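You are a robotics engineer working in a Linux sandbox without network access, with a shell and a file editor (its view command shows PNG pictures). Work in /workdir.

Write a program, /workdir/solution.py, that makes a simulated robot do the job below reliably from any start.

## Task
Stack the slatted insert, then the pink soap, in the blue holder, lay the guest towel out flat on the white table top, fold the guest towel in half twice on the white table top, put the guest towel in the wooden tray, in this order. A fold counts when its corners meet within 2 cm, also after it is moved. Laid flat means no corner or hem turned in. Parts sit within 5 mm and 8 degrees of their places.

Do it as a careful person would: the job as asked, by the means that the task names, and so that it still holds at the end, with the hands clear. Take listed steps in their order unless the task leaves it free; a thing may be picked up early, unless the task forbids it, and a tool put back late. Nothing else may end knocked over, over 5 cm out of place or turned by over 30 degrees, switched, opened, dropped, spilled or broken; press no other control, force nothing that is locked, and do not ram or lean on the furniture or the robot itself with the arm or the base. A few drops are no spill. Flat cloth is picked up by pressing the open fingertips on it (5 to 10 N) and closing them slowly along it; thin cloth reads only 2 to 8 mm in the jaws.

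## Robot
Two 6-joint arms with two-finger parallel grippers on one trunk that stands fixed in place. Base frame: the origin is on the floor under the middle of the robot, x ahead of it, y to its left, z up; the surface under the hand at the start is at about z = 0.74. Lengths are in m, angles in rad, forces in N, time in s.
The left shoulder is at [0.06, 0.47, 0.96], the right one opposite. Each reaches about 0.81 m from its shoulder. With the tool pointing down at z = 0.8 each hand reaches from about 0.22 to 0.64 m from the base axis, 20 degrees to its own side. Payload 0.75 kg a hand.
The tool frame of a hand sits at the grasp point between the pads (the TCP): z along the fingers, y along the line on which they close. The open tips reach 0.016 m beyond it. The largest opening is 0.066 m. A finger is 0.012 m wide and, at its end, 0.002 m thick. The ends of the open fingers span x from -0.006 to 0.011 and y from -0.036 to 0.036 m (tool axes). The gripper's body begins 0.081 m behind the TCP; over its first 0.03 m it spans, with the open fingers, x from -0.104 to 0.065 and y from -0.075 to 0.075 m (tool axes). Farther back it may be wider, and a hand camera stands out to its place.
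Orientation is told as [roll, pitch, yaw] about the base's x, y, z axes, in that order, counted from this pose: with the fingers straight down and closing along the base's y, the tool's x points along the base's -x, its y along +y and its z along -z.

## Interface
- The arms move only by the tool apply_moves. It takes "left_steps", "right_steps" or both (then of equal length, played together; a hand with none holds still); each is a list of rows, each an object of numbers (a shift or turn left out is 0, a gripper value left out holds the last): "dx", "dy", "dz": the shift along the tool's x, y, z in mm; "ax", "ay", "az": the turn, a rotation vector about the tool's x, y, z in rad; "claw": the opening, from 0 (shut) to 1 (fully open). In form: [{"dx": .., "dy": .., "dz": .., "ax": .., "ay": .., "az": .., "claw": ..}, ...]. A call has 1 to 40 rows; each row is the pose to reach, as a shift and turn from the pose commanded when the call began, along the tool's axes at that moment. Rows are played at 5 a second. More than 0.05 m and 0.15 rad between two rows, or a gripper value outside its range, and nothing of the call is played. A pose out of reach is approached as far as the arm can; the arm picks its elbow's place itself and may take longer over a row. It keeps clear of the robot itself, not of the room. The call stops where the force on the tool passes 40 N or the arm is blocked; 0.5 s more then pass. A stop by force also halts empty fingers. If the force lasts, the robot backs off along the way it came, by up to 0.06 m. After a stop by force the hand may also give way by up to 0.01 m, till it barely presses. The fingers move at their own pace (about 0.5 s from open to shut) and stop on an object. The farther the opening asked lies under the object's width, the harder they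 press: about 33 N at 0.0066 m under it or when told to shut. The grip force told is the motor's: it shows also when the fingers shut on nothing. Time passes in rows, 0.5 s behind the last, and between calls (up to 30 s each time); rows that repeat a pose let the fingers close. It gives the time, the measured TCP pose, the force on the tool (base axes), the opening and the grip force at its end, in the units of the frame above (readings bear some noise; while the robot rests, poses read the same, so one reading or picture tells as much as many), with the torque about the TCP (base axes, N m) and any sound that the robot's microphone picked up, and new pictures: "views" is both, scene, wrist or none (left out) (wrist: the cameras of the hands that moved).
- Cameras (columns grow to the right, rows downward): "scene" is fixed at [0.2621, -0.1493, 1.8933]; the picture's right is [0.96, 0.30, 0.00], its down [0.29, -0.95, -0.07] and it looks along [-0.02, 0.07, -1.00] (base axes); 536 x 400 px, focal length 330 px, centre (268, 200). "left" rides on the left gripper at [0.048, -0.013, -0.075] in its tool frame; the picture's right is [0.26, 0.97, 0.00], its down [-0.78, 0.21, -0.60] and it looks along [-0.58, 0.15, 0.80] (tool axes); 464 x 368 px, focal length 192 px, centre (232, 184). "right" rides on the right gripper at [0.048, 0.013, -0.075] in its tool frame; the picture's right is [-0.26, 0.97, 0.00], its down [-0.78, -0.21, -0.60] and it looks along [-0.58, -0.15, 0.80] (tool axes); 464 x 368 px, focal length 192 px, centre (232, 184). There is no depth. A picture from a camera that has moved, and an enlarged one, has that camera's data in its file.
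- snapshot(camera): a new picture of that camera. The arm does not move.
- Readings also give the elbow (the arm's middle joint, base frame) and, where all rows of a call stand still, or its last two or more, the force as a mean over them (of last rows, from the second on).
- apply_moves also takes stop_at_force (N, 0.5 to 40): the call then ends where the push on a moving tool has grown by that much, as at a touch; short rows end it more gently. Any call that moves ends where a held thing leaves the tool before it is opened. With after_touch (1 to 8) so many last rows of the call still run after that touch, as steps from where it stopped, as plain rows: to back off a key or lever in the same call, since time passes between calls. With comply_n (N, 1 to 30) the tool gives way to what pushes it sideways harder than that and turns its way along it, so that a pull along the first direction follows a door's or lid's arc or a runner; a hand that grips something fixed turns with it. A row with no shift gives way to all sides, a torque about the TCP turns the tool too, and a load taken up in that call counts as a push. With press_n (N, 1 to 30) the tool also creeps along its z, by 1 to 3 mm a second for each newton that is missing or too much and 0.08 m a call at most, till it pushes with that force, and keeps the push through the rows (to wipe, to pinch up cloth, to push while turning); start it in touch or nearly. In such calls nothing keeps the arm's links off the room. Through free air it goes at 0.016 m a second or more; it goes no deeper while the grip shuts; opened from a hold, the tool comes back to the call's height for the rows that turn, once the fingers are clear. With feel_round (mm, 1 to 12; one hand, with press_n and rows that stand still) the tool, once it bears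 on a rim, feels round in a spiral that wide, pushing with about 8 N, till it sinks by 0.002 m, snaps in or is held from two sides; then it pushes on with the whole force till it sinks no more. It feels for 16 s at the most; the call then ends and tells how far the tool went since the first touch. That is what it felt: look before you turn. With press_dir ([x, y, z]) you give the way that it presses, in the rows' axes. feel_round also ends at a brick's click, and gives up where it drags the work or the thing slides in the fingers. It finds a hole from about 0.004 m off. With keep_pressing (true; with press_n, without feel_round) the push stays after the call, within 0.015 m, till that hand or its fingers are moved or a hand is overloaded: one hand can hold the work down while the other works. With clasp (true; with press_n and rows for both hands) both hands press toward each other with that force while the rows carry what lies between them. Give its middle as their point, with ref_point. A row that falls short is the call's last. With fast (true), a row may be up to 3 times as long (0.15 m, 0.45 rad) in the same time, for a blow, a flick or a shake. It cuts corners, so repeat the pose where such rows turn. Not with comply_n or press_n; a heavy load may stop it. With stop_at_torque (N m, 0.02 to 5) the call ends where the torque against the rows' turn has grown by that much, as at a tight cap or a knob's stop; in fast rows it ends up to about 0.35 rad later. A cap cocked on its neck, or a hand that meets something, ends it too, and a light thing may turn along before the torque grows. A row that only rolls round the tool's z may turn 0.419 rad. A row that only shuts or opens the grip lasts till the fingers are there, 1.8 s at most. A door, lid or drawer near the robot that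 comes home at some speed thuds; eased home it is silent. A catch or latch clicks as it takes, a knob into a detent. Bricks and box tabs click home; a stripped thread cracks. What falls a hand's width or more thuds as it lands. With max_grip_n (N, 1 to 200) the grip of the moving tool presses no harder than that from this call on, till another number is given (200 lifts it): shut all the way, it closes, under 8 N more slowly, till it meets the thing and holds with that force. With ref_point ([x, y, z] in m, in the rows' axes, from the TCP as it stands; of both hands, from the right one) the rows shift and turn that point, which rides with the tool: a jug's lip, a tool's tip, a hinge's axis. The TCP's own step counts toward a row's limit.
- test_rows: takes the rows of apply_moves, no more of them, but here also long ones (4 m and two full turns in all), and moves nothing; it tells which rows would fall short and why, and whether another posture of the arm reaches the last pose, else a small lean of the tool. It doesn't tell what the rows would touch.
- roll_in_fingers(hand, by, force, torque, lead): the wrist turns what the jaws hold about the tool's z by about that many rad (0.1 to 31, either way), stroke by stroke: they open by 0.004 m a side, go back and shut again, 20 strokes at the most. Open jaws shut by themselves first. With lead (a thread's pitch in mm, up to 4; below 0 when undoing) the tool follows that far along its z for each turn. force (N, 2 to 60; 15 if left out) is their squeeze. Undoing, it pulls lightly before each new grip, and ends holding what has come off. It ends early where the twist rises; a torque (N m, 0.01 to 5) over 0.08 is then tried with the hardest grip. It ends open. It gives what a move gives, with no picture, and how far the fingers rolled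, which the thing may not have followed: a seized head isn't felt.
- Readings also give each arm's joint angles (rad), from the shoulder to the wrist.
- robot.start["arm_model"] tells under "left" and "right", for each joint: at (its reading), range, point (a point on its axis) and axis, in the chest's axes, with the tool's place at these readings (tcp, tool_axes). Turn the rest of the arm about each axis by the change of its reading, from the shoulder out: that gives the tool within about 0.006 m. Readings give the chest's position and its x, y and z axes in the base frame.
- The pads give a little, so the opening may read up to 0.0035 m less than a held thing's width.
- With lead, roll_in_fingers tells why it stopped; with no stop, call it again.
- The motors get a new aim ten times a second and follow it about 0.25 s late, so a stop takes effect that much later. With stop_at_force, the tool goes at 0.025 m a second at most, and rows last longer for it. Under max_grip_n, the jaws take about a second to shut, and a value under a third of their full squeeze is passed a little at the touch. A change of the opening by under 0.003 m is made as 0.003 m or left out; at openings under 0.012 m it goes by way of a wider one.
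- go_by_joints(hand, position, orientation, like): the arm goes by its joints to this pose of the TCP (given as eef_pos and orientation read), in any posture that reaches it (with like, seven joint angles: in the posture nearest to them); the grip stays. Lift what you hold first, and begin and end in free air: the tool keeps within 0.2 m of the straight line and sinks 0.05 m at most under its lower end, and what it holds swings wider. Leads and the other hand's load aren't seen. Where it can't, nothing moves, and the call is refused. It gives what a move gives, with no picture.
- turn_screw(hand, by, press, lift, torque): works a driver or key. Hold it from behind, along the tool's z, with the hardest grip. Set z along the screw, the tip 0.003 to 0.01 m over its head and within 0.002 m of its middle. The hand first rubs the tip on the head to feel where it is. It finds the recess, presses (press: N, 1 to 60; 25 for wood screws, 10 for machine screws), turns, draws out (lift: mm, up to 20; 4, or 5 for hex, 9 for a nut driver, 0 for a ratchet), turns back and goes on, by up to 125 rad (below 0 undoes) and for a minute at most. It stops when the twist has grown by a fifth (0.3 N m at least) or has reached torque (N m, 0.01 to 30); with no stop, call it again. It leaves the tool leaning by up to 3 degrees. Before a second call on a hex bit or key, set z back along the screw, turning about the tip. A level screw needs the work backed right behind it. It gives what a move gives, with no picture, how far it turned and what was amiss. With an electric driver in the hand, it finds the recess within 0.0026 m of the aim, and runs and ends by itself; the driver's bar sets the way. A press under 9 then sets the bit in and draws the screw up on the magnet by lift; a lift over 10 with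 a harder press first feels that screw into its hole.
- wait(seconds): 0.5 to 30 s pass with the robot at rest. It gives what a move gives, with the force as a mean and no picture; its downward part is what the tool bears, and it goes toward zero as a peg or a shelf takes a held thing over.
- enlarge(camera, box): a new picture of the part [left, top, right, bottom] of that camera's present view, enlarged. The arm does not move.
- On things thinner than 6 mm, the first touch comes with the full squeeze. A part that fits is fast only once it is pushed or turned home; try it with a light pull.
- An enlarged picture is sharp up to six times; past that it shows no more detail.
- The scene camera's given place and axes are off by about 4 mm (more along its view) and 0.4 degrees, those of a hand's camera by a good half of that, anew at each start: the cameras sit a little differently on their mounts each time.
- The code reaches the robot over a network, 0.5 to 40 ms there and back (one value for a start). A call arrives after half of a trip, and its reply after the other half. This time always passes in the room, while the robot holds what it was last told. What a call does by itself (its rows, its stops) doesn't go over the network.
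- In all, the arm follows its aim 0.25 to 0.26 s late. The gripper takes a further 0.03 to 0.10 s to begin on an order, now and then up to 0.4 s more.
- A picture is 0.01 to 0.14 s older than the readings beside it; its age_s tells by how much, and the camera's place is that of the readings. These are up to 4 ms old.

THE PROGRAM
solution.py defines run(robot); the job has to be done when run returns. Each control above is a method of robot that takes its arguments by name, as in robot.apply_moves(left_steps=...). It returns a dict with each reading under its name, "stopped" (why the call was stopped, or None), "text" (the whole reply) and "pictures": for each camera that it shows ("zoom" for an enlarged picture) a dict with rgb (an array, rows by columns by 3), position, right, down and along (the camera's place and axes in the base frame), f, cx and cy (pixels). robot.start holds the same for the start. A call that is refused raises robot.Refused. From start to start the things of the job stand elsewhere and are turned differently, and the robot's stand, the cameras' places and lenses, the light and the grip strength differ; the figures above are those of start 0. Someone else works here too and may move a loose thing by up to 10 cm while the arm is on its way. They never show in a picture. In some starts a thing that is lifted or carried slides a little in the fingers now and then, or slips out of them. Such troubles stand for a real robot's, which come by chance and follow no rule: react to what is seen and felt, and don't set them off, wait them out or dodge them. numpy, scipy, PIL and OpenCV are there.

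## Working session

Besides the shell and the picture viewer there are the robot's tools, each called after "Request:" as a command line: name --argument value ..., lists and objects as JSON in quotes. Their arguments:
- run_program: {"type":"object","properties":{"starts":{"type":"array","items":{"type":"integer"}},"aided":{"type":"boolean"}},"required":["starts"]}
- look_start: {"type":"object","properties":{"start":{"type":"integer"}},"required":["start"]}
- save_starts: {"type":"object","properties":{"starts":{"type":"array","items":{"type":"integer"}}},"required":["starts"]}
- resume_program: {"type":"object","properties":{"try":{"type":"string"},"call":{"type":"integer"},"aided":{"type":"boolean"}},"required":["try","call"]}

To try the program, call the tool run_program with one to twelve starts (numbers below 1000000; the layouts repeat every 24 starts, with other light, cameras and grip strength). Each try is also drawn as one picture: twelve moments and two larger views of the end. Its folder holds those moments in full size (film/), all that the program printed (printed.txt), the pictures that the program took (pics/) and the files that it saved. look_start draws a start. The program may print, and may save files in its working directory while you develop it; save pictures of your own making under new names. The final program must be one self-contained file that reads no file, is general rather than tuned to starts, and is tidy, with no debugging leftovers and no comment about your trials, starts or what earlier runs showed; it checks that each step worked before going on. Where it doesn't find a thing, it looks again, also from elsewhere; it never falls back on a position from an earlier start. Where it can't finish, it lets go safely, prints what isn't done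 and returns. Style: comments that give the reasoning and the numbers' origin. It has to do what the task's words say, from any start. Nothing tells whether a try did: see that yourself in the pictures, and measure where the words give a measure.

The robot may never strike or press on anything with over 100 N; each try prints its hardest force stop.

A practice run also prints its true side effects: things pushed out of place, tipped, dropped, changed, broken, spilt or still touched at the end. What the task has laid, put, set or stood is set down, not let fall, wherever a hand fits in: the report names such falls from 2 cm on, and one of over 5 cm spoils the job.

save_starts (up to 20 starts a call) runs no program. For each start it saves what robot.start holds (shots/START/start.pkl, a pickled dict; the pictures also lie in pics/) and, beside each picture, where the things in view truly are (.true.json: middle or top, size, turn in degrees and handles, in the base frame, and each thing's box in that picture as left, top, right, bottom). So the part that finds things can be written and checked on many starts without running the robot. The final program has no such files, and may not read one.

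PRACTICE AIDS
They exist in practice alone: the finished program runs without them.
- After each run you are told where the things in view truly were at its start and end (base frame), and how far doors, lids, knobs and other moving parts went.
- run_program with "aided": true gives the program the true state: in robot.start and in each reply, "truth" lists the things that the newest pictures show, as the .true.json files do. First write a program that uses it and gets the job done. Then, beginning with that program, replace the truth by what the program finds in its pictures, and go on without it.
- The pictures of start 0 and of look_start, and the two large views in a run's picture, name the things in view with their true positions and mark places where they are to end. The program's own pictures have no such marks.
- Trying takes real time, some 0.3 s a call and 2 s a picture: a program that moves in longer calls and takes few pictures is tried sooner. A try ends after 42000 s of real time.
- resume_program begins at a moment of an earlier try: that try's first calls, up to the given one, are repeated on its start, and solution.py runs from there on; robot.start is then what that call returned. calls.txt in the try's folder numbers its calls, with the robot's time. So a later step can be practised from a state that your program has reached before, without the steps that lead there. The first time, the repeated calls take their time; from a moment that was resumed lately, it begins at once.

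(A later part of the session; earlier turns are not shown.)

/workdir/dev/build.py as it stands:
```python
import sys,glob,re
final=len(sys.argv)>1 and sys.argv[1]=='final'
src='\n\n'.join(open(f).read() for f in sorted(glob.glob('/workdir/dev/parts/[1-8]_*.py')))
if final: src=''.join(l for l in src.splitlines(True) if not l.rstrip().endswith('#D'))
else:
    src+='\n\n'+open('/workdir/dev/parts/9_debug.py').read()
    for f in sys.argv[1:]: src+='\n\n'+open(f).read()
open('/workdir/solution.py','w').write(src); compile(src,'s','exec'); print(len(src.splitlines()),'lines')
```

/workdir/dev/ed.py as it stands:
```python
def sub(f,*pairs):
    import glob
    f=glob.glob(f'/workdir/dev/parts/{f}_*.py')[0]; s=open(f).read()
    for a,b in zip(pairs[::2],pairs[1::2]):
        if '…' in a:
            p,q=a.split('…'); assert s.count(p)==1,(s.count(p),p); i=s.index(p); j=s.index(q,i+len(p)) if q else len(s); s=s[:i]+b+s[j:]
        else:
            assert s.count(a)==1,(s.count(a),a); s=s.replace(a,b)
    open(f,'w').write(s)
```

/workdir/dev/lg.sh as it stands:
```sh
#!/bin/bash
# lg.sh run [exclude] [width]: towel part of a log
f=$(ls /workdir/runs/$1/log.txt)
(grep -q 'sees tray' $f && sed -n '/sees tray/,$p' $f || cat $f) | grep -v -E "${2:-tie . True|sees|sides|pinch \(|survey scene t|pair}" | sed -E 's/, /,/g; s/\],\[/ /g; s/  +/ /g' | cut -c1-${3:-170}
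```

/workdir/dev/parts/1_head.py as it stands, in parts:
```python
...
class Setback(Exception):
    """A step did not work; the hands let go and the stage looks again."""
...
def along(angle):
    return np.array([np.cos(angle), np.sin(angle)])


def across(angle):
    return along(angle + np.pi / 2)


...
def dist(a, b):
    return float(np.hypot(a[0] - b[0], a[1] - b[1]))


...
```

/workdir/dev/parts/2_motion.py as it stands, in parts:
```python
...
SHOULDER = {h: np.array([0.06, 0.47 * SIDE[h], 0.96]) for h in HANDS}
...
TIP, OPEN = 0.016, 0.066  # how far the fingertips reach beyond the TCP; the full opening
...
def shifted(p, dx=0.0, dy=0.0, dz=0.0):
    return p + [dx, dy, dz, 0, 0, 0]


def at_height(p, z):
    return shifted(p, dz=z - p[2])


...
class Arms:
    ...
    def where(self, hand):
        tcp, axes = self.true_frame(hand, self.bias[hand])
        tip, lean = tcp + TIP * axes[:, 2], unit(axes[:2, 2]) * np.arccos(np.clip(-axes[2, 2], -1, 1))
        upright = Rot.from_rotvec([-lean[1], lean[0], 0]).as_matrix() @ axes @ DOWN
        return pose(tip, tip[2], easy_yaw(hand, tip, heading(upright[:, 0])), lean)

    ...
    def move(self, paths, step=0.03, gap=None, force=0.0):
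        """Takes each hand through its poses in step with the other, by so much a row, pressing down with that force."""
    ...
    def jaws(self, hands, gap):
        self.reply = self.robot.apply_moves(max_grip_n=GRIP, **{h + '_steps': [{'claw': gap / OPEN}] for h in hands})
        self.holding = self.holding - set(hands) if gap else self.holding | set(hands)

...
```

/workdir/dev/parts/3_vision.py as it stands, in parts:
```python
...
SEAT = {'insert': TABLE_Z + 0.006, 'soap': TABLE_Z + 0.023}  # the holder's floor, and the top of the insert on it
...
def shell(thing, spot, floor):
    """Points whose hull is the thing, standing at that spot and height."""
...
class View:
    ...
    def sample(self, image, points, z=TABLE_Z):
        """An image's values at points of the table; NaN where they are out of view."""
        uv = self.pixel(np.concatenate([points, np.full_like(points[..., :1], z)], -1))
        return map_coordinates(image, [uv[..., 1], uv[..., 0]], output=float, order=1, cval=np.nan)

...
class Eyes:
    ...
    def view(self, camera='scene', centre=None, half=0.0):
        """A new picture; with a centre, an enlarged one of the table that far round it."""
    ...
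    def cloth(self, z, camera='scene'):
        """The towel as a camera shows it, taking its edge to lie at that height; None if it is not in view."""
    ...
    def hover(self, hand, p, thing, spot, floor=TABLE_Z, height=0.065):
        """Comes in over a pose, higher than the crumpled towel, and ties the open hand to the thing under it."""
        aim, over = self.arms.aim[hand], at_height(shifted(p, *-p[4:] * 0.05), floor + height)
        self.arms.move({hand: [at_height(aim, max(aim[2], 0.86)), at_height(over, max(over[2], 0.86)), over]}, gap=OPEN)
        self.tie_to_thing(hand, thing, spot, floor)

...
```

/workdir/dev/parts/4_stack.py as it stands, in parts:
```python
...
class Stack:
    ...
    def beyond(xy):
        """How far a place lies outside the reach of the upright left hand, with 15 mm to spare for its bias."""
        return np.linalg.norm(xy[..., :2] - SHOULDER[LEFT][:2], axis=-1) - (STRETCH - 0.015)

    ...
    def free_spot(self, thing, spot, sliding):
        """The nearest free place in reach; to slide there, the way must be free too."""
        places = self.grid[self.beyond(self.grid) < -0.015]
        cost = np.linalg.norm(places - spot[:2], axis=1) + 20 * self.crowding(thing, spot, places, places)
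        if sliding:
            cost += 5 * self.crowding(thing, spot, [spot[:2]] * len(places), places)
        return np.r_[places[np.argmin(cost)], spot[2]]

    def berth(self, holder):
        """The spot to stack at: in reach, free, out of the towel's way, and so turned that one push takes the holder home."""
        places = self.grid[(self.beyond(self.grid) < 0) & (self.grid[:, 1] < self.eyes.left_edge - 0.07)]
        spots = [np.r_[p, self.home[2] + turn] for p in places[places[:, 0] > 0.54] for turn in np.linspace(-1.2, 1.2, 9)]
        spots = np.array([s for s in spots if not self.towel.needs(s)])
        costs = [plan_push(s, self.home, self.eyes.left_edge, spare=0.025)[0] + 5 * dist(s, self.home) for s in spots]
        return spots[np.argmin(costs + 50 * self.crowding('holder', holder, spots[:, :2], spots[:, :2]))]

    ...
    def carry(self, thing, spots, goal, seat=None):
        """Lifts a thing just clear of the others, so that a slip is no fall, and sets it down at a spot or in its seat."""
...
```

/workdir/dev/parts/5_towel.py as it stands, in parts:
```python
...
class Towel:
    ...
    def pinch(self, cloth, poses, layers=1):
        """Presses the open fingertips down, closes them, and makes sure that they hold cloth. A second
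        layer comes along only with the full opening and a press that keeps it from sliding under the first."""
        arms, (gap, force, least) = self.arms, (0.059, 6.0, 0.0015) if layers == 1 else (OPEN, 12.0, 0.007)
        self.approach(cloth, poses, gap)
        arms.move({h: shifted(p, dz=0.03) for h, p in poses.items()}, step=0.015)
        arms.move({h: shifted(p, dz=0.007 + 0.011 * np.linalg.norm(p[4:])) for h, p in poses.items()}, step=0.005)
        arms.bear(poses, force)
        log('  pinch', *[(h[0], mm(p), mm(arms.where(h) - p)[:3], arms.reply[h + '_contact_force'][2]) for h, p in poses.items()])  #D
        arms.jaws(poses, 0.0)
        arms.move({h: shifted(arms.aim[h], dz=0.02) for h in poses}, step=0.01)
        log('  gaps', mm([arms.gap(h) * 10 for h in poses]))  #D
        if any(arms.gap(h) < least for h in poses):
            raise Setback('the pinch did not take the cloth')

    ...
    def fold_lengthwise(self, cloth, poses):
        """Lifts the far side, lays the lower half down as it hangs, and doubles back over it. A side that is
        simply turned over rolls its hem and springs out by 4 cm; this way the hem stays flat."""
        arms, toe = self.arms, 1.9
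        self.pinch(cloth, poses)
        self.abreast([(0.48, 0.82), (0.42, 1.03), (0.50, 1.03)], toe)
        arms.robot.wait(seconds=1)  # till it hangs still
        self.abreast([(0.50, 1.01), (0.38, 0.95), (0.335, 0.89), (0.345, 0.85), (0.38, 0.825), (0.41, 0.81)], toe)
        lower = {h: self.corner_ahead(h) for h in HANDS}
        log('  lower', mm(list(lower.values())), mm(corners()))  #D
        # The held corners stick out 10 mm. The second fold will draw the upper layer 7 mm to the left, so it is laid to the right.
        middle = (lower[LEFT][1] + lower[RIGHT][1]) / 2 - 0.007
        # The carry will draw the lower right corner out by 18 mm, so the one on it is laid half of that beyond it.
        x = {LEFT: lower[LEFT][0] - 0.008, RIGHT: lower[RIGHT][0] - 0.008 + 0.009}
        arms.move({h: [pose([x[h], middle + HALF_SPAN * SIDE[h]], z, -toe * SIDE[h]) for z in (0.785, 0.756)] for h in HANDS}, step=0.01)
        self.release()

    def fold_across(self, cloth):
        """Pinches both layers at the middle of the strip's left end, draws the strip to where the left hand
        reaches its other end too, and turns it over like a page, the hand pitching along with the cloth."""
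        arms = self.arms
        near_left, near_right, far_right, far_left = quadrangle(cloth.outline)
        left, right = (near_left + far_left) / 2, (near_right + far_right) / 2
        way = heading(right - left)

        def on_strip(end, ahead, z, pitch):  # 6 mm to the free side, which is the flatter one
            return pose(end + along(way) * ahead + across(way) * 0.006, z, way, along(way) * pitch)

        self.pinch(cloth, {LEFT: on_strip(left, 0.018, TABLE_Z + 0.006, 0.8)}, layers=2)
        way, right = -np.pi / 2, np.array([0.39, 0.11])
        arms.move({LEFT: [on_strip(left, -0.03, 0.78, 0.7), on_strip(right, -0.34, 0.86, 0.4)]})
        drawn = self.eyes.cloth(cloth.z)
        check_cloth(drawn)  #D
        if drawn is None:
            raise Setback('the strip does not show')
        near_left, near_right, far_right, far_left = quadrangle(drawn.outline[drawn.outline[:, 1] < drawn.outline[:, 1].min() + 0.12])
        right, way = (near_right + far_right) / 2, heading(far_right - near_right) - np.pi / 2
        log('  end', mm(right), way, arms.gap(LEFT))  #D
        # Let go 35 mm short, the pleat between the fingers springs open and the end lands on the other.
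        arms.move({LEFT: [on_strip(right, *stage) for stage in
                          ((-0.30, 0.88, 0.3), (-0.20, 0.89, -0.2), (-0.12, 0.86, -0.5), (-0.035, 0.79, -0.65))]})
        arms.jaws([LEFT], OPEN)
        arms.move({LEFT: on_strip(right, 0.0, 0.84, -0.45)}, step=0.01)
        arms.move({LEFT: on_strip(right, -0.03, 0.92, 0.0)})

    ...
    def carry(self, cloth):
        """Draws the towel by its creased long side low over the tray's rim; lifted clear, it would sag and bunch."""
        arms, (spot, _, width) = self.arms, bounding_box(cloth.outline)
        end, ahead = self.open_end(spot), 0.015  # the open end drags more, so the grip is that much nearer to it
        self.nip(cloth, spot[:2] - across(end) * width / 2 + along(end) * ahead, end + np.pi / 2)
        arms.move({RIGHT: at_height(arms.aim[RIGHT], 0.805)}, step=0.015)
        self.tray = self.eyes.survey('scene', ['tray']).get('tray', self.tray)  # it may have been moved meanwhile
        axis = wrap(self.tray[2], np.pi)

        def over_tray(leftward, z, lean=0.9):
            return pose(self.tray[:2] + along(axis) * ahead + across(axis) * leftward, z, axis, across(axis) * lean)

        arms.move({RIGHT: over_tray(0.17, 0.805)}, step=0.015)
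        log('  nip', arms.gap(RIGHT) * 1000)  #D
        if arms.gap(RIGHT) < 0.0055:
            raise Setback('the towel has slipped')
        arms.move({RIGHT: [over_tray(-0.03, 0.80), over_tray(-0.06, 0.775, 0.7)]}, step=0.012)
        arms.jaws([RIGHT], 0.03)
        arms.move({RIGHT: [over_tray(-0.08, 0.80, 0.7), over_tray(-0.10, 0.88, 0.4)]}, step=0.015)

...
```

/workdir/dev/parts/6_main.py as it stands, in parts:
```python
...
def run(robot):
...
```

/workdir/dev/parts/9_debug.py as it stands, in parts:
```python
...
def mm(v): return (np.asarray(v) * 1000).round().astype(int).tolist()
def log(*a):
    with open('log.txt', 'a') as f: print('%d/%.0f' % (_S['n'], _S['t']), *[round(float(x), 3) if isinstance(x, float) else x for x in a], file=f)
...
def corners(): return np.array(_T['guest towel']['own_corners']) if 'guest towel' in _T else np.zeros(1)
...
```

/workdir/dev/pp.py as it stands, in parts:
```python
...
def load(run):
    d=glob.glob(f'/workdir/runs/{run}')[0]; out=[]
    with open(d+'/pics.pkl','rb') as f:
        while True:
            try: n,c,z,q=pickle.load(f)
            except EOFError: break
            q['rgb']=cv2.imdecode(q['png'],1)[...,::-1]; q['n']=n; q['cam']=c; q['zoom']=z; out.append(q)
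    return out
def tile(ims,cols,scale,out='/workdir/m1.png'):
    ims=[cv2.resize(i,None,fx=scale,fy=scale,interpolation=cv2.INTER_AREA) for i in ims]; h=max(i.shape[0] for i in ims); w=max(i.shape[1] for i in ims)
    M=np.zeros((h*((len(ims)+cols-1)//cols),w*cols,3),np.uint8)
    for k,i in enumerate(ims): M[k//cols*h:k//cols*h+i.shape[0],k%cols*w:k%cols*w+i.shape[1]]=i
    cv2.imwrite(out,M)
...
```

View /workdir/m1.png

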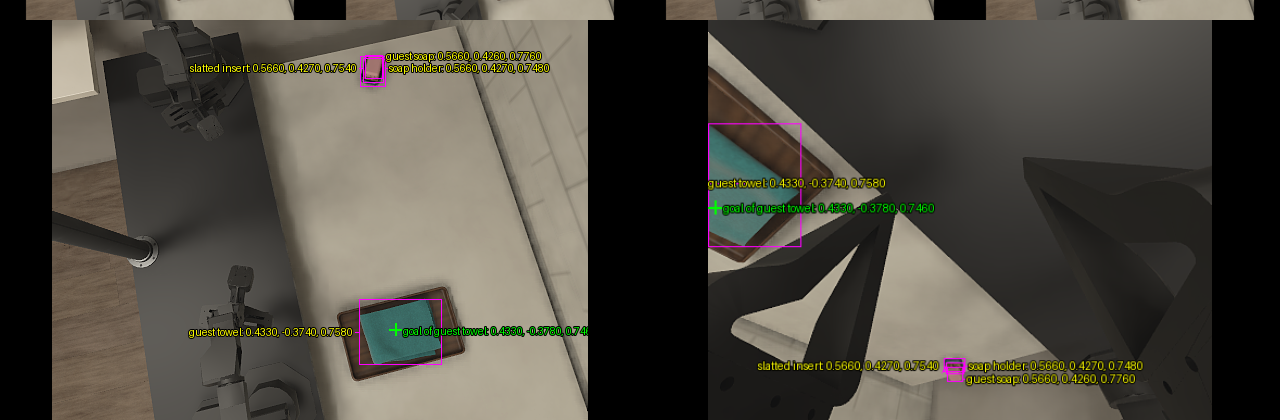

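```bash
cd /workdir
cd dev && python3 - <<'E'
from ed import sub
sub(5,"over_tray(-0.06, 0.775, 0.7)","over_tray(-0.053, 0.775, 0.7)","- 0.008 + 0.009}","- 0.008 + 0.005}",
"""        arms.jaws(poses, 0.0)
""","""        arms.jaws(poses, 0.0)
        if layers == 2: peek(self.eyes, LEFT, 'shut')  #D
""",
"""        arms.move({LEFT: [on_strip(right, *stage) for stage in
                          ((-0.30, 0.88, 0.3), (-0.20, 0.89, -0.2), (-0.12, 0.86, -0.5), (-0.035, 0.79, -0.65))]})
        arms.jaws([LEFT], OPEN)
""","""        peek(self.eyes, LEFT, 'drawn')  #D
        arms.move({LEFT: [on_strip(right, *stage) for stage in ((-0.30, 0.88, 0.3), (-0.20, 0.89, -0.2), (-0.12, 0.86, -0.5))]})
        peek(self.eyes, LEFT, 'high')  #D
        arms.move({LEFT: on_strip(right, -0.035, 0.79, -0.65)})
        peek(self.eyes, LEFT, 'low')  #D
        arms.jaws([LEFT], OPEN)
        peek(self.eyes, LEFT, 'open')  #D
""")
open('parts/9_debug.py','a').write('''def peek(eyes, h, tag):
    eyes.view(h); eyes.view('scene', eyes.arms.aim[h], .2); log('  peek', tag, mm(eyes.arms.where(h)), mm(eyes.arms.where(h) - eyes.arms.aim[h]), mm(corners()))
''')
E
python3 build.py
```

```text
1343 lines
```

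Request:
run_program --starts '[0,3,8,17]' --aided true

```text
start 0: the program ran to its end; ended at 452 s after 400 calls; force stops 0; side effects: none; picture: runs/136_start0/film.png
truly, at the start (base frame, m): soap holder middle [0.478, 0.13, 0.748], turned -152.0 degrees; slatted insert middle [0.543, 0.295, 0.748], turned 73.0 degrees; guest soap middle [0.577, 0.018, 0.753], turned -148.0 degrees; guest towel middle [0.325, 0.183, 0.761], its own corners [[0.334, 0.283, 0.743], [0.277, 0.161, 0.743], [0.27, 0.124, 0.796], [0.417, 0.272, 0.743]], 27% lying open; white table top top [0.52, -0.12, 0.74], turned -90.0 degrees; towel tray top [0.375, -0.436, 0.746], turned -82.0 degrees; wooden tray middle [0.375, -0.436, 0.751], turned -82.0 degrees
truly, at the end (base frame, m): soap holder middle [0.469, 0.125, 0.748], turned -144.0 degrees; slatted insert middle [0.471, 0.126, 0.754], turned 35.0 degrees; guest soap middle [0.493, 0.393, 0.753], turned -81.0 degrees; guest towel middle [0.325, 0.183, 0.761], its own corners [[0.334, 0.283, 0.743], [0.277, 0.161, 0.743], [0.27, 0.124, 0.796], [0.417, 0.272, 0.743]], 27% lying open; white table top top [0.52, -0.12, 0.74], turned -90.0 degrees; towel tray top [0.375, -0.436, 0.746], turned -82.0 degrees; wooden tray middle [0.375, -0.436, 0.751], turned -82.0 degrees
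Setback: the holder is not where it was
Setback: the holder is not where it was
Setback: the holder is not where it was
Setback: the holder is not where it was
Setback: the holder is not where it was
Setback: the holder is not where it was
Setback: the holder is not where it was
Setback: the holder is not where it was
Setback: the holder is not where it was
Setback: the holder is not where it was
t421 insert [1, 17] z0.754 soap [88, 17] z0.753
t452 insert [2, 17] z0.754 soap [269, 1100] z0.753
Not done: the soap on the insert; sighting the tray; the towel laid out, folded twice and in the tray

start 3: the program ran to its end; ended at 356 s after 283 calls; force stops 0; side effects: none; picture: runs/136_start3/film.png
truly, at the start (base frame, m): soap holder middle [0.629, 0.221, 0.748], turned -28.0 degrees; slatted insert middle [0.513, 0.506, 0.748], turned 166.0 degrees; guest soap middle [0.664, 0.379, 0.753], turned 119.0 degrees; guest towel middle [0.306, 0.349, 0.761], its own corners [[0.305, 0.44, 0.743], [0.262, 0.318, 0.743], [0.317, 0.212, 0.743], [0.381, 0.451, 0.743]], 28% lying open; white table top top [0.57, 0.03, 0.74], turned -90.0 degrees; towel tray top [0.564, -0.248, 0.746], turned -107.0 degrees; wooden tray middle [0.564, -0.248, 0.751], turned -107.0 degrees
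truly, at the end (base frame, m): soap holder middle [0.629, 0.221, 0.748], turned -28.0 degrees; slatted insert middle [0.518, 0.501, 0.748], turned 162.0 degrees; guest soap middle [0.664, 0.379, 0.753], turned 119.0 degrees; guest towel middle [0.306, 0.349, 0.761], its own corners [[0.305, 0.44, 0.743], [0.262, 0.318, 0.743], [0.317, 0.212, 0.743], [0.381, 0.451, 0.743]], 28% lying open; white table top top [0.57, 0.03, 0.74], turned -90.0 degrees; towel tray top [0.564, -0.248, 0.746], turned -107.0 degrees
t352 insert [301, 175] z0.748 soap [162, 576] z0.753
t352 insert [301, 175] z0.748 soap [162, 576] z0.753
Not done: the insert in the holder; the soap on the insert; sighting the tray; the towel laid out, folded twice and in the tray

start 8: the program ran to its end; ended at 534 s after 463 calls; force stops 0; side effects: none; picture: runs/136_start8/film.png
truly, at the start (base frame, m): soap holder middle [0.545, 0.161, 0.748], turned -109.0 degrees; slatted insert middle [0.562, 0.308, 0.748], turned -36.0 degrees; guest soap middle [0.656, -0.129, 0.753], turned 147.0 degrees; guest towel middle [0.327, 0.184, 0.76], its own corners [[0.331, 0.287, 0.743], [0.28, 0.162, 0.743], [0.264, 0.058, 0.757], [0.417, 0.287, 0.743]], 29% lying open; white table top top [0.57, -0.17, 0.74], turned -90.0 degrees; towel tray top [0.561, -0.392, 0.746], turned -102.0 degrees
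truly, at the end (base frame, m): soap holder middle [0.536, 0.173, 0.748], turned -102.0 degrees; slatted insert middle [0.536, 0.176, 0.754], turned -99.0 degrees; guest soap middle [0.48, 0.365, 0.753], turned 88.0 degrees; guest towel middle [0.327, 0.184, 0.76], its own corners [[0.331, 0.287, 0.743], [0.28, 0.162, 0.743], [0.264, 0.058, 0.757], [0.417, 0.287, 0.743]], 29% lying open; white table top top [0.57, -0.17, 0.74], turned -90.0 degrees; towel tray top [0.561, -0.392, 0.746], turned -102.0 degrees
Setback: the jaws did not close on the insert
Setback: the holder is not where it was
Setback: the holder is not where it was
Setback: the holder is not where it was
Setback: the holder is not where it was
Setback: the holder is not where it was
Setback: the holder is not where it was
Setback: the holder is not where it was
Setback: the holder is not where it was
Setback: the holder is not where it was
Setback: the holder is not where it was
Setback: the holder is not where it was
t507 insert [3, 70] z0.759 soap [84, 17] z0.753
t534 insert [3, 52] z0.754 soap [200, 175] z0.753
Not done: the soap on the insert; sighting the tray; the towel laid out, folded twice and in the tray

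start 17: the program ran to its end; ended at 577 s after 403 calls; force stops 0; side effects: none; picture: runs/136_start17/film.png
truly, at the start (base frame, m): soap holder middle [0.505, 0.113, 0.748], turned 142.0 degrees; slatted insert middle [0.553, 0.29, 0.748], turned -156.0 degrees; guest soap middle [0.675, 0.141, 0.753], turned 91.0 degrees; guest towel middle [0.349, 0.366, 0.76], its own corners [[0.339, 0.467, 0.743], [0.307, 0.335, 0.743], [0.301, 0.24, 0.758], [0.431, 0.479, 0.743]], 29% lying open; white table top top [0.57, 0.03, 0.74], turned -90.0 degrees; towel tray top [0.469, -0.241, 0.746], turned -91.0 degrees; wooden tray middle [0.469, -0.241, 0.751], turned -91.0 degrees
truly, at the end (base frame, m): soap holder middle [0.515, 0.115, 0.748], turned 148.0 degrees; slatted insert middle [0.514, 0.116, 0.754], turned 150.0 degrees; guest soap middle [0.514, 0.117, 0.776], turned 150.0 degrees; guest towel middle [0.468, -0.246, 0.759], its own corners [[0.564, -0.189, 0.749], [0.564, -0.185, 0.765], [0.569, -0.191, 0.761], [0.564, -0.19, 0.755]], 26% lying open; white table top top [0.57, 0.03, 0.74], turned -90.0 degrees; towel tray top [0.469, -0.241, 0.746], turned -91.0 degrees
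t547 insert [2, 17] z0.754 soap [2, 17] z0.776
t576 insert [1, 35] z0.754 soap [2, 35] z0.776
Done.
```

```bash
cd /workdir; for s in 0 3 8; do echo == $s; head -n $([ $s = 3 ] && echo 16 || echo 46) runs/136_start$s/log.txt | grep -v -E 'tie . True|held|down' | sed -E 's/, /,/g; s/ e\[[^]]*\]//g; s/  +/ /g' | cut -c1-170; done
```

```text
== 0
5/5 survey scene t [375,-432,140] 0.88
5/5 zone 0.0 0.255 0.52
9/5 survey scene h [478,135,491] 0.91 i [543,300,1280] 1.00 s [578,23,568] 0.96
9/5 carry holder [0.478 0.135 0.491] [0.58 0.4 1.691]
11/11 sees holder [3,-6,35] 0.83
18/19 gap 0.005 z 6 [1.2,-0.8,-0.1]
32/39 survey scene h [581,399,-1443] 0.91 i [543,301,1280] 1.00 s [578,23,568] 0.96
32/39 carry insert [0.543 0.301 1.28 ] [ 0.581 0.399 -1.443]
34/44 sees insert [3,2,4] 0.81
43/53 gap 0.049 z 7 [2.1,-0.9,0.4]
46/56 sees holder [-1,-1,1] 0.35
62/73 survey scene h [581,399,-1424] 0.86 i [582,399,-1441] 1.01 s [578,23,568] 0.96
65/73 survey scene h [581,399,-1426] 0.86 i [582,399,-1442] 1.01 s [578,23,569] 0.96
65/73 slide soap left [ 0.578 0.023 0.766 -0.713 0.353 -0.305] [ 0.48 0.12 0.766 -0.713 0.151 -0.131]
67/79 sees soap [-1,1,0] 0.96
79/96 survey scene h [581,399,-1426] 0.87 i [582,399,-1442] 1.01 s [473,122,573] 0.96
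79/96 carry soap [0.473 0.122 0.573] [ 0.581 0.399 -1.426]
81/101 sees soap [-3,-3,10] 0.99
90/110 gap 0.045 z 7 [0.0,0.0,-0.8]
93/115 sees holder [0,0,-8] 0.34
108/132 survey scene h [581,399,-1426] 0.57 i [582,399,-1443] 0.56 s [585,399,-1427] 1.00
108/132 carry soap [0.585 0.399 1.715] [ 0.581 0.399 -1.426]
110/137 sees soap [2,3,-11] 1.02
116/145 gap 0.045 z 8 [4.3,-0.2,-1.7]
119/147 sees holder False 0.0
119/147 SETBACK the holder is not where it was
132/159 survey scene h [582,399,-1425] 0.85 i [582,399,-1439] 1.01 s [493,395,-1420] 0.97
132/159 carry soap [0.493 0.395 1.722] [ 0.582 0.399 -1.425]
134/164 sees soap [0,0,10] 0.97
143/173 gap 0.045 z 4 [1.2,-0.9,0.5]
146/175 sees holder False 0.0
146/175 SETBACK the holder is not where it was
167/193 survey scene h [582,399,-1425] 0.84 i [582,399,-1442] 1.01 s [497,395,-1430] 0.97
== 3
5/4 survey scene t [566,-242,-283] 0.99
5/4 zone 0.12 0.255 0.67
9/4 survey scene h [627,223,-491] 0.89 i [510,504,-241] 0.98 s [661,379,-1062] 0.94
9/4 carry insert [0.51 0.504 2.901] [ 0.52 0.5 -0.241]
11/11 sees insert [5,-1,20] 0.96
19/20 gap 0.049 z 6 [2.4,1.9,0.2]
31/34 survey scene h [627,223,-491] 0.89 i [519,496,-238] 0.98 s [661,379,-1065] 0.94
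31/34 carry insert [0.519 0.496 2.903] [ 0.52 0.5 -0.238]
33/40 sees insert [1,0,-2] 1.0
39/47 gap 0.049 z 7 [1.1,0.6,0.8]
51/61 survey scene h [627,223,-490] 0.89 i [516,498,-246] 0.98 s [661,379,-1063] 0.94
51/61 carry insert [0.516 0.498 2.896] [ 0.52 0.5 -0.246]
== 8
5/5 survey scene t [556,-382,-208] 0.97
5/5 zone 0.0 0.255 0.47
9/5 survey scene h [543,166,1240] 0.90 i [560,312,-629] 1.00 s [652,-123,-572] 0.94
9/5 carry insert [0.56 0.312 2.512] [ 0.56 0.32 -0.629]
11/11 sees insert [6,-7,-12] 0.96
20/20 gap 0.049 z 6 [5.2,-0.9,0.1]
33/35 survey scene h [543,166,1239] 0.90 i [559,321,-632] 1.00 s [652,-123,-570] 0.94
33/35 carry insert [0.559 0.321 2.509] [ 0.56 0.32 -0.632]
35/41 sees insert [0,0,2] 1.0
42/48 gap 0.049 z 9 [0.6,-0.6,-0.5]
56/64 survey scene h [543,166,1240] 0.89 i [558,320,-625] 1.00 s [652,-123,-572] 0.94
56/64 carry insert [0.558 0.32 2.516] [ 0.56 0.32 -0.625]
58/70 sees insert [0,0,-1] 0.99
67/81 gap 0.0 z 3 [2.4,-0.7,-2.4]
67/81 SETBACK the jaws did not close on the insert
73/87 survey scene h [543,166,1239] 0.90 i [654,302,-625] 1.00 s [652,-123,-572] 0.94
73/87 carry holder [0.543 0.166 1.239] [0.56 0.36 1.539]
75/92 sees holder [-4,-6,16] 0.64
82/102 gap 0.005 z 7 [-1.8,1.7,0.1]
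96/120 survey scene h [560,356,1534] 0.90 i [654,302,-623] 1.00 s [652,-123,-571] 0.94
96/120 slide insert left [ 0.654 0.302 0.757 -0.276 0.192 -0.055] [ 0.56 0.24 0.757 -0.276 0.192 -0.055]
98/126 sees insert [4,9,-6] 0.97
109/140 survey scene h [560,357,1533] 0.89 i [570,246,-666] 0.99 s [652,-123,-572] 0.94
109/140 carry insert [0.57 0.246 2.475] [0.56 0.357 1.533]
111/145 sees insert [-1,-2,-4] 0.99
117/152 gap 0.049 z 7 [-1.4,-0.6,1.7]
120/156 sees holder [-4,-1,26] 0.42
134/171 survey scene h [561,355,1525] 0.71 i [563,353,1596] 1.00 s [652,-123,-571] 0.94
137/171 survey scene h [561,355,1526] 0.71 i [563,353,1596] 1.00 s [652,-123,-572] 0.94
137/171 slide soap right [ 0.652 -0.123 0.766 0.531 0.413 0.243] [0.44 0.08 0.766 0.531 0.291 0.272]
139/177 sees soap [3,-6,37] 0.94
149/196 survey scene h [561,355,1525] 0.71 i [563,353,1596] 1.00 s [459,61,-579] 0.94
149/196 carry soap [ 0.459 0.061 -0.579] [0.561 0.355 1.525]
```

```bash
cd /workdir && dev/lg.sh '136_start17' 'tie . True|sees|sides|pinch \(|survey scene t|pair|cloth' 210
```

```text
152/188 gaps [23]
156/200 span (432,[372,8],1877)
171/225 gaps [49]
175/239 span (410,[387,30],1535)
191/263 gaps [38]
195/276 span (460,[391,-20],1675)
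205/292 gaps [27]
208/299 peak left [451,175] 363 1763 0.013 True
211/306 peak left [326,175] 368 1707 0.162 True
217/314 peak left [327,174] 366 1756 0.166 True
226/327 gaps [34]
244/356 gaps [27,23]
262/386 gaps [27,27]
280/413 gaps [23,27]
298/443 gaps [34,19]
303/452 lower [[455,283 468,-103]] [[475,-104,749 468,291,747 421,284,815 417,-101,813]]
310/462 FOLD1 right [3,1,6] left [-12,-4,3]
322/476 peek shut [392,266,749,-1583,15,-772] [-2,2,-1,-48,-13,27] [[474,-101,746 443,296,744 436,291,749 478,-101,751]]
323/477 gaps [110]
326/479 end [395,123] -1.53 0.011
328/479 peek drawn [395,449,858,-1566,-3,-399] [-1,-1,-2,5,-3,1] [[470,129,746 408,501,811 411,492,827 473,130,751]]
331/482 peek high [392,241,858,-1527,-23,491] [-4,-2,-2,2,-3,-9] [[470,130,746 407,314,861 408,295,862 473,130,751]]
334/484 peek low [396,158,789,-1529,-34,644] [-3,-1,-1,0,-8,-6] [[470,128,746 409,229,801 426,203,814 473,128,751]]
337/485 peek open [397,158,789,-1527,-30,644] [-2,-1,-1,3,-3,-5] [[470,128,746 450,180,819 474,124,759 473,128,751]]
342/492 REL 2 [470,128,743] [[3,0,6 5,-5,12 7,-1,17]] max 7
344/492 extent [148,556] -1521
359/512 REL 2 [511,174,743] [[0,3,6 4,5,12 0,6,17]] max 6
361/512 extent [158,422] -19
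376/530 nip 10.3
381/534 nip 8.7
387/547 REL 2 [564,-189,749] [[0,-1,6 5,-2,12 0,4,16]] max 8
389/547 extent [101,86] -57
391/547 survey scene h [589,393,-55] 0.57 e[-13,-5,15] i [587,392,-54] 0.54 e[-13,-5,-1] s [588,390,-39] 0.96 e[-13,-6,14]
391/547 push [ 0.589 0.393 -0.055] [ 0.496 0.11 -0.645] 0.248 [ 0.592 0.446 0.748 -1.626 -0.022 -0.399] [ 0.528 0.157 0.748 -2.126 -0.211 -0.34 ] 0.054
401/576 survey scene h [506,112,-541] 0.80 e[-9,-3,18] i [504,112,-520] 0.54 e[-10,-4,4] s [505,114,-519] 0.96 e[-9,-3,4]
403/576 survey scene h [506,112,-541] 0.80 e[-9,-3,18] i [504,112,-520] 0.54 e[-10,-4,4] s [505,114,-520] 0.96 e[-9,-3,3]
```

```bash
cd /workdir && grep -E 'held|down' runs/136_start0/log.txt | head -5; grep -n 'sees holder' runs/136_start8/log.txt | head -4; grep -E 'held|down' runs/136_start8/log.txt | sed -n 4,6p; sed -n '/^226/,/^298/p' runs/136_start17/log.txt | grep -E 'cloth|sides' | sed -E 's/, /,/g; s/\],\[/ /g'; python3 dev/pp.py 3 0.9 136s0:46w,93w,98-102w,119w,146w 136s8:160-165w
```

```text
25/30   down [0, 1, 6, 6, 8, 0] 0.005 [-6.6, 1.1, 14.8]
51/61   held [1, 0, 3] 0.44
56/65   down [-1, 2, 5, 1, 0, 4] 0.049 [-1.3, 0.1, 3.2]
99/120   held [-1, -1, 1] 0.7
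102/122   down [2, 0, 3, -1, 11, -1] 0.045 [-2.4, 0.7, 8.2]
23:75/92   sees holder [-4, -6, 16] 0.64
36:120/156   sees holder [-4, -1, 26] 0.42
50:162/214   sees holder False 0.0
57:189/242   sees holder False 0.0
125/160   held [0, 3, 7] 0.74
128/163   down [1, 1, 6, 10, 9, -1] 0.049 [0.9, 0.2, 4.3]
233/340 cloth 0.932 [396,87,-1566] [394,278] TRUE 0.96 [[261,-104,743 265,283,743 481,277,743 537,-110,743]]
233/340   sides [385,281,386,247] [2,1,14,12]
251/371 cloth 0.942 [422,96,1472] [395,276] TRUE 0.98 [[270,-82,743 316,313,743 532,276,743 547,-114,743]]
251/371   sides [396,283,389,243] [4,2,8,4]
269/399 cloth 0.9 [386,85,-1562] [400,262] TRUE 0.92 [[260,-103,743 262,284,743 490,281,743 510,-111,743]]
269/399   sides [380,254,397,253] [3,1,3,15]
287/426 cloth 0.974 [389,81,-1560] [394,277] TRUE 1.0 [[257,-109,743 256,281,743 530,283,743 533,-115,743]]
287/426   sides [388,275,394,270] [1,3,4,7]
```

View /workdir/m1.png

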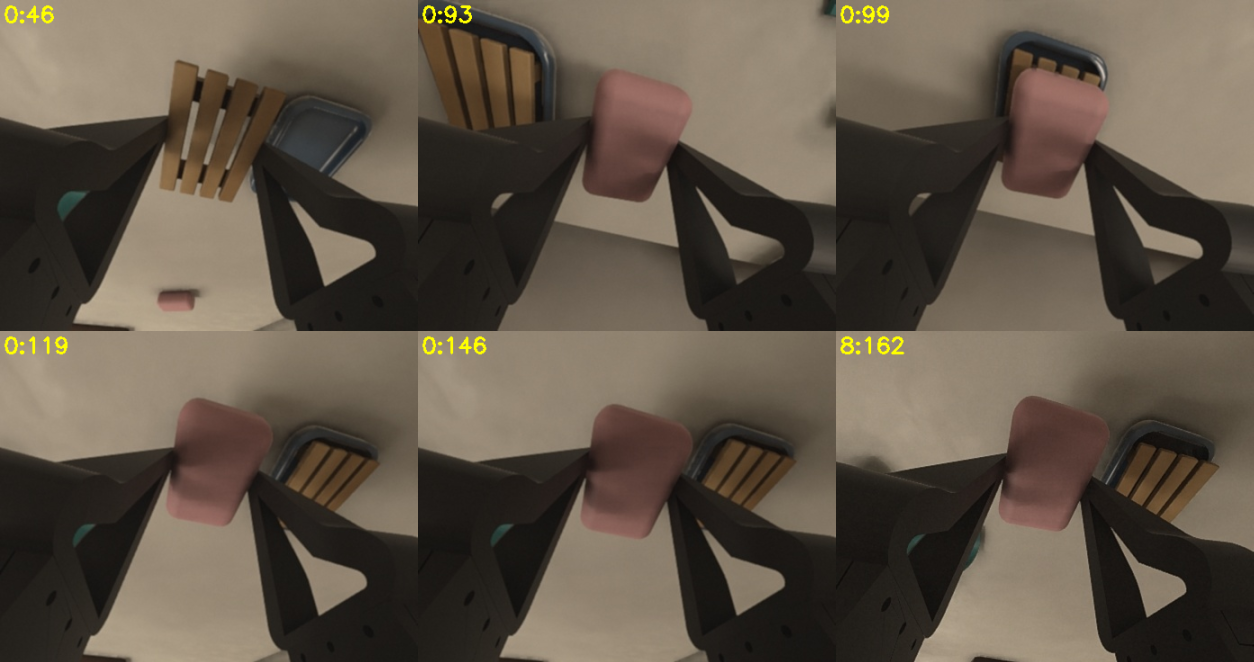

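```bash
cd /workdir
cd dev && python3 - <<'E'
from ed import sub
sub(3,"    def mask(self, thing):","""    def bare(self, points):
        \"\"\"Which points show as bare table top.\"\"\"
        return (self.sample(self.light, points) > -0.6) & (self.sample(np.linalg.norm(self.tint, axis=2), points) < 0.12)

    def mask(self, thing):""",
"""        view = self.whole['scene']
        bare = (view.sample…    def cloth(self""","""        return self.grid[~self.whole['scene'].bare(self.grid) | (self.grid[..., 1] > self.left_edge)]

""")
sub(4,"    def free_spot(self, thing, spot, sliding):…        cost = ","""    def free_spot(self, thing, spot, clear_of):
        \"\"\"The nearest free place in reach and clear of another spot; for a thing that must slide there, the way must be free too.\"\"\"
        places = self.grid[(self.beyond(self.grid) < -0.015) & (np.linalg.norm(self.grid - clear_of[:2], axis=1) > 0.12)]
""",
"        if sliding:\n","        if self.beyond(spot) > 0.01:\n",
"self.free_spot(other, spots[other], False)","self.free_spot(other, spots[other], site)",
"        thing, goal = part, holder\n","        thing, goal, site = part, holder, holder\n",
"""            thing, goal = 'holder', self.berth(holder)
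""","""            site = self.berth(holder)
            thing, goal = 'holder', site
""",
"if dist(spots[other], goal) < 0.095:","if dist(spots[other], site) < 0.095:",
"self.free_spot(thing, spots[thing], True)","self.free_spot(thing, spots[thing], site)",
"""        self.eyes.hover(LEFT, grasp, thing, spot, floor)
""","""        from_afar = seat and dist(spot, goal) > 0.04
        if from_afar:  # what is held will hide most of the holder, so the hand is tied to it while still empty
            self.eyes.hover(LEFT, place, 'holder', goal)
        bias_at_holder = arms.bias[LEFT]
        self.eyes.hover(LEFT, grasp, thing, spot, floor)
""",
"        if seat:  # what is held hides…        arms.move({LEFT: at_height(place, height)}","""        if from_afar:
            arms.bias[LEFT] = bias_at_holder
            aside = across(place[3]) * np.copysign(0.085, across(place[3]) @ (SHOULDER[LEFT][:2] - goal[:2]))
            arms.move({LEFT: at_height(shifted(place, *aside + along(place[3]) * 0.015), height)}, step=0.02)
            footprint = goal[:2] + 0.8 * (shell('holder', goal, 0)[:, :2] - goal[:2])
            log('  bare', self.eyes.view(LEFT).bare(footprint).mean())  #D
            if self.eyes.view(LEFT).bare(footprint).mean() > 0.15:
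                raise Setback('the holder is not where it was')
""",
"""        else:
            self.carry(thing, spots, goal, SEAT[part] if goal is holder else None)
""","""        elif goal is not holder:
            self.carry(thing, spots, goal)
        else:  # the insert has some play, and the soap is to sit in the middle of both
            under = spots.get('insert', holder) if part == 'soap' else holder
            self.carry(part, spots, np.r_[holder[:2] + np.clip(under[:2] - holder[:2], -0.003, 0.003) / 2, holder[2]], SEAT[part])
""")
E
python3 build.py
```

```text
1357 lines
```

Request:
run_program --starts '[0,3,8,22]' --aided true

```text
start 0: the program ran to its end; ended at 509 s after 351 calls; force stops 0; side effects: none; picture: runs/137_start0/film.png
truly, at the start (base frame, m): soap holder middle [0.478, 0.13, 0.748], turned -152.0 degrees; slatted insert middle [0.543, 0.295, 0.748], turned 73.0 degrees; guest soap middle [0.577, 0.018, 0.753], turned -148.0 degrees; guest towel middle [0.325, 0.183, 0.761], its own corners [[0.334, 0.283, 0.743], [0.277, 0.161, 0.743], [0.27, 0.124, 0.796], [0.417, 0.272, 0.743]], 27% lying open; white table top top [0.52, -0.12, 0.74], turned -90.0 degrees; towel tray top [0.375, -0.436, 0.746], turned -82.0 degrees; wooden tray middle [0.375, -0.436, 0.751], turned -82.0 degrees
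truly, at the end (base frame, m): soap holder middle [0.47, 0.135, 0.748], turned -145.0 degrees; slatted insert middle [0.468, 0.137, 0.754], turned 35.0 degrees; guest soap middle [0.471, 0.137, 0.776], turned -144.0 degrees; guest towel middle [0.376, -0.438, 0.759], its own corners [[0.463, -0.362, 0.758], [0.471, -0.375, 0.762], [0.461, -0.372, 0.767], [0.458, -0.354, 0.75]], 27% lying open; white table top top [0.52, -0.12, 0.74], turned -90.0 degrees; towel tray top [0.375, -0.436, 0.746], turned -82.0 degrees; wooden tray middle [0.375, -0.436, 0.751], turned -82.0 degrees
Setback: the move stopped: stopped in row 1 (left hand): the held thing left the tool; the commanded pose is now the measured one
t470 insert [3, 0] z0.754 soap [1, 0] z0.776
Setback: the holder is not where it was
t509 insert [3, 0] z0.754 soap [2, 17] z0.776
Done.

start 3: the program ran to its end; ended at 911 s after 700 calls; force stops 0; side effects: none; picture: runs/137_start3/film.png
truly, at the start (base frame, m): soap holder middle [0.629, 0.221, 0.748], turned -28.0 degrees; slatted insert middle [0.513, 0.506, 0.748], turned 166.0 degrees; guest soap middle [0.664, 0.379, 0.753], turned 119.0 degrees; guest towel middle [0.306, 0.349, 0.761], its own corners [[0.305, 0.44, 0.743], [0.262, 0.318, 0.743], [0.317, 0.212, 0.743], [0.381, 0.451, 0.743]], 28% lying open; white table top top [0.57, 0.03, 0.74], turned -90.0 degrees; towel tray top [0.564, -0.248, 0.746], turned -107.0 degrees; wooden tray middle [0.564, -0.248, 0.751], turned -107.0 degrees
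truly, at the end (base frame, m): soap holder middle [0.565, 0.437, 0.748], turned -98.0 degrees; slatted insert middle [0.562, 0.436, 0.754], turned 82.0 degrees; guest soap middle [0.565, 0.436, 0.776], turned 82.0 degrees; guest towel middle [0.404, 0.162, 0.752], its own corners [[0.51, 0.188, 0.743], [0.504, 0.205, 0.761], [0.518, 0.199, 0.755], [0.513, 0.198, 0.747]], 27% lying open; white table top top [0.57, 0.03, 0.74], turned -90.0 degrees; towel tray top [0.564, -0.248, 0.746], turned -107.0 degrees
t870 insert [3, 0] z0.754 soap [1, 0] z0.776
Setback: the holder is not where it was
Setback: the holder is not where it was
Setback: the holder is not where it was
Setback: the holder is not where it was
t911 insert [3, 0] z0.754 soap [1, 0] z0.776
Not done: the towel laid out, folded twice and in the tray; the holder back where it stood

start 8: the program ran to its end; ended at 524 s after 363 calls; force stops 0; side effects: none; picture: runs/137_start8/film.png
truly, at the start (base frame, m): soap holder middle [0.545, 0.161, 0.748], turned -109.0 degrees; slatted insert middle [0.562, 0.308, 0.748], turned -36.0 degrees; guest soap middle [0.656, -0.129, 0.753], turned 147.0 degrees; guest towel middle [0.327, 0.184, 0.76], its own corners [[0.331, 0.287, 0.743], [0.28, 0.162, 0.743], [0.264, 0.058, 0.757], [0.417, 0.287, 0.743]], 29% lying open; white table top top [0.57, -0.17, 0.74], turned -90.0 degrees; towel tray top [0.561, -0.392, 0.746], turned -102.0 degrees
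truly, at the end (base frame, m): soap holder middle [0.549, 0.164, 0.748], turned -109.0 degrees; slatted insert middle [0.548, 0.162, 0.754], turned -109.0 degrees; guest soap middle [0.55, 0.164, 0.776], turned 72.0 degrees; guest towel middle [0.562, -0.394, 0.757], its own corners [[0.675, -0.359, 0.761], [0.667, -0.346, 0.755], [0.664, -0.347, 0.749], [0.662, -0.354, 0.769]], 27% lying open; white table top top [0.57, -0.17, 0.74], turned -90.0 degrees; towel tray top [0.561, -0.392, 0.746], turned -102.0 degrees
Setback: the move stopped: stopped in row 16 (left hand): the arm was blocked; the commanded pose is now the measured one
t489 insert [2, 0] z0.754 soap [1, 0] z0.776
Setback: the holder is not where it was
t524 insert [2, 0] z0.754 soap [1, 17] z0.776
Done.

start 22: the program ran to its end; ended at 483 s after 351 calls; force stops 0; side effects: none; picture: runs/137_start22/film.png
truly, at the start (base frame, m): soap holder middle [0.525, -0.018, 0.748], turned -122.0 degrees; slatted insert middle [0.634, 0.111, 0.748], turned 118.0 degrees; guest soap middle [0.457, 0.245, 0.753], turned 13.0 degrees; guest towel middle [0.282, 0.266, 0.76], its own corners [[0.295, 0.36, 0.743], [0.237, 0.243, 0.743], [0.2, 0.165, 0.762], [0.379, 0.363, 0.743]], 29% lying open; white table top top [0.52, -0.02, 0.74], turned -90.0 degrees; towel tray top [0.478, -0.364, 0.746], turned -113.0 degrees; wooden tray middle [0.478, -0.364, 0.751], turned -113.0 degrees
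truly, at the end (base frame, m): soap holder middle [0.584, 0.346, 0.748], turned 169.0 degrees; slatted insert middle [0.587, 0.348, 0.754], turned 169.0 degrees; guest soap middle [0.583, 0.347, 0.776], turned -12.0 degrees; guest towel middle [0.478, -0.368, 0.758], its own corners [[0.59, -0.353, 0.749], [0.586, -0.346, 0.771], [0.594, -0.354, 0.763], [0.592, -0.35, 0.755]], 26% lying open; white table top top [0.52, -0.02, 0.74], turned -90.0 degrees; towel tray top [0.478, -0.364, 0.746], turned -113.0 degrees
t445 insert [4, 0] z0.754 soap [1, 17] z0.776
Setback: the holder is not where it was
Setback: the holder is not where it was
Setback: the holder is not where it was
Setback: the holder is not where it was
t483 insert [4, 0] z0.754 soap [1, 17] z0.776
Not done: the holder back where it stood
```

```bash
cd /workdir; for s in 0 8 22 3; do echo == $s; grep -E ' bare' runs/137_start$s/log.txt | tr '\n' ' '; echo; dev/lg.sh 137_start$s 'tie . True|sees tray|sides|pinch \(|survey scene|pair|cloth|peek|gaps|lower|peak| end' 150 | head -n $([ $s = 3 ] && echo 16 || echo 30); done; python3 - <<'F'
import sys; sys.path.insert(0,'/workdir/dev'); from pp import *
ims=[]
for s in (0,3,8,22):
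    P=[q for q in load(f'137_start{s}') if q['cam']=='left']; ims+=[bgr(P[-2],f'{s}:')]
tile(ims,4,.68)
F
```

```text
== 0
46/58   bare 0.0 112/146   bare 0.0 
151/202 span (404,[359,37],1718)
171/241 span (429,[334,14],1989)
191/278 span (453,[324,-8],1564)
253/380 FOLD1 right [-3,-2,13] left [6,-7,8]
287/412 REL 2 [454,109,743] [[-2,-3,11 -12,-5,16 -12,2,22]] max 13
289/412 extent [189,744] 1378
304/434 REL 2 [512,123,743] [[3,-2,11 5,-10,15 -3,-11,20]] max 11
306/434 extent [219,557] -136
322/453 nip 9.6
326/459 nip 8.3
332/470 REL 2 [458,-354,750] [[5,-8,8 13,-21,12 3,-18,17]] max 25
334/470 extent [106,87] -7
336/470 push [ 0.585 0.402 -1.43 ] [0.478 0.135 0.491] 0.907 [ 0.576 0.467 0.748 -1.43 0.056 -0.396] [ 0.52 0.164 0.748 -2.53 -0.327 -0.23 ] 0.04
338/476 sees holder False 0.0
338/476 SETBACK the holder is not where it was
341/480 push [ 0.585 0.402 -1.429] [0.478 0.135 0.491] 0.906 [ 0.576 0.467 0.748 -1.429 0.056 -0.396] [ 0.52 0.164 0.748 -2.529 -0.327 -0.23 ] 0.04
343/485 sees holder [1,-9,11] 0.16
== 8
68/85   bare 0.0 117/151   bare 0.0 
155/211 span (408,[401,32],1675)
159/218 !! left stopped in row 16 (left hand): the arm was blocked; the commanded pose is now the measured one [] [ 0.06 0.25 0.97 -1.2 0. 0. ] [ 0.14
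159/218 SETBACK the move stopped: stopped in row 16 (left hand): the arm was blocked; the commanded pose is now the measured one
176/253 span (461,[362,-20],1697)
250/378 FOLD1 right [8,2,2] left [8,-6,2]
283/410 REL 2 [452,100,743] [[10,1,4 2,-7,13 -3,2,19]] max 13
285/410 extent [366,647] -1384
300/432 REL 2 [511,91,743] [[0,10,4 7,1,13 -3,-3,19]] max 13
302/432 extent [337,467] 81
318/451 nip 10.8
322/457 nip 9.2
328/470 REL 2 [661,-362,749] [[3,0,6 10,-13,12 -2,-7,20]] max 16
330/470 extent [107,98] -162
344/489 REL 2 [664,-347,749] [[3,1,6 11,-12,12 -2,-7,20]] max 16
346/489 extent [109,83] -52
348/489 push [ 0.579 0.359 -1.6 ] [0.543 0.166 1.24 ] 0.035 [ 0.581 0.425 0.748 -1.6 -0.012 -0.4 ] [ 0.566 0.229 0.748 -1.9 -0.129 -0.379] 0.04
350/494 sees holder False 0.0
350/494 SETBACK the holder is not where it was
353/499 push [ 0.579 0.359 -1.599] [0.543 0.166 1.24 ] 0.035 [ 0.581 0.425 0.748 -1.599 -0.011 -0.4 ] [ 0.566 0.229 0.748 -1.899 -0.129 -0.379] 0.04
355/504 sees holder [0,-1,71] 0.26
== 22
81/110   bare 0.0 116/147   bare 0.0 
157/202 span (383,[444,61],1590)
176/236 span (475,[310,-28],1718)
250/358 FOLD1 right [-14,-3,2] left [-1,-7,6]
284/390 REL 2 [473,104,743] [[-13,-3,1 0,-3,15 -1,5,23]] max 14
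287/390 extent [390,606] -1138
300/409 REL 2 [524,97,743] [[0,-14,1 3,0,15 -5,0,23]] max 15
303/409 extent [322,444] 185
317/427 nip 10.8
322/432 nip 9.2
328/445 REL 2 [590,-353,749] [[2,3,6 4,-1,14 -4,7,22]] max 11
331/445 extent [109,85] -61
333/445 push [ 0.583 0.359 -0.187] [ 0.527 -0.007 1.019] 3.099 [ 0.593 0.411 0.748 -1.758 -0.074 -0.393] [ 0.514 0.042 0.748 -0.758 0.29 -0.275] 0.054
335/450 sees holder False 0.0
335/450 SETBACK the holder is not where it was
338/454 push [ 0.583 0.359 -0.188] [ 0.527 -0.007 1.019] 3.087 [ 0.593 0.411 0.748 -1.759 -0.075 -0.393] [ 0.514 0.042 0.748 -0.759 0.29 -0.275] 0.054
340/459 sees holder False 0.0
340/459 SETBACK the holder is not where it was
343/464 push [ 0.583 0.359 -0.187] [ 0.527 -0.007 1.019] 3.112 [ 0.593 0.411 0.748 -1.757 -0.074 -0.393] [ 0.514 0.042 0.748 -0.757 0.291 -0.275] 0.05
345/469 sees holder False 0.0
345/469 SETBACK the holder is not where it was
348/474 push [ 0.583 0.359 -0.187] [ 0.527 -0.007 1.019] 3.111 [ 0.593 0.411 0.748 -1.757 -0.074 -0.393] [ 0.514 0.042 0.748 -0.757 0.291 -0.275] 0.05
350/478 sees holder False 0.0
350/478 SETBACK the holder is not where it was
== 3
83/110   bare 0.0 159/201   bare 0.021 
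198/262 span (455,[378,-14],1781)
272/384 FOLD1 right [9,0,3] left [4,-3,4]
304/414 REL 2 [456,105,743] [[9,0,4 11,-5,11 13,10,18]] max 16
306/414 extent [376,492] -1264
317/431 REL 2 [456,105,743] [[9,0,4 11,-5,11 13,10,18]] max 16
319/431 extent [376,491] -1263
329/447 REL 2 [456,105,743] [[9,0,4 11,-5,11 13,10,18]] max 16
331/447 extent [376,491] -1269
344/465 REL 2 [456,105,743] [[9,0,4 11,-5,11 13,10,18]] max 16
346/465 extent [376,492] -1271
358/482 REL 2 [456,105,743] [[9,0,4 11,-5,11 13,10,18]] max 16
360/482 extent [376,491] -1268
372/500 REL 2 [456,105,743] [[9,0,4 11,-5,11 13,10,18]] max 16
374/500 extent [376,492] -1270
386/517 REL 2 [456,105,743] [[9,0,4 11,-5,11 13,10,18]] max 16
388/517 extent [376,491] -1272
```

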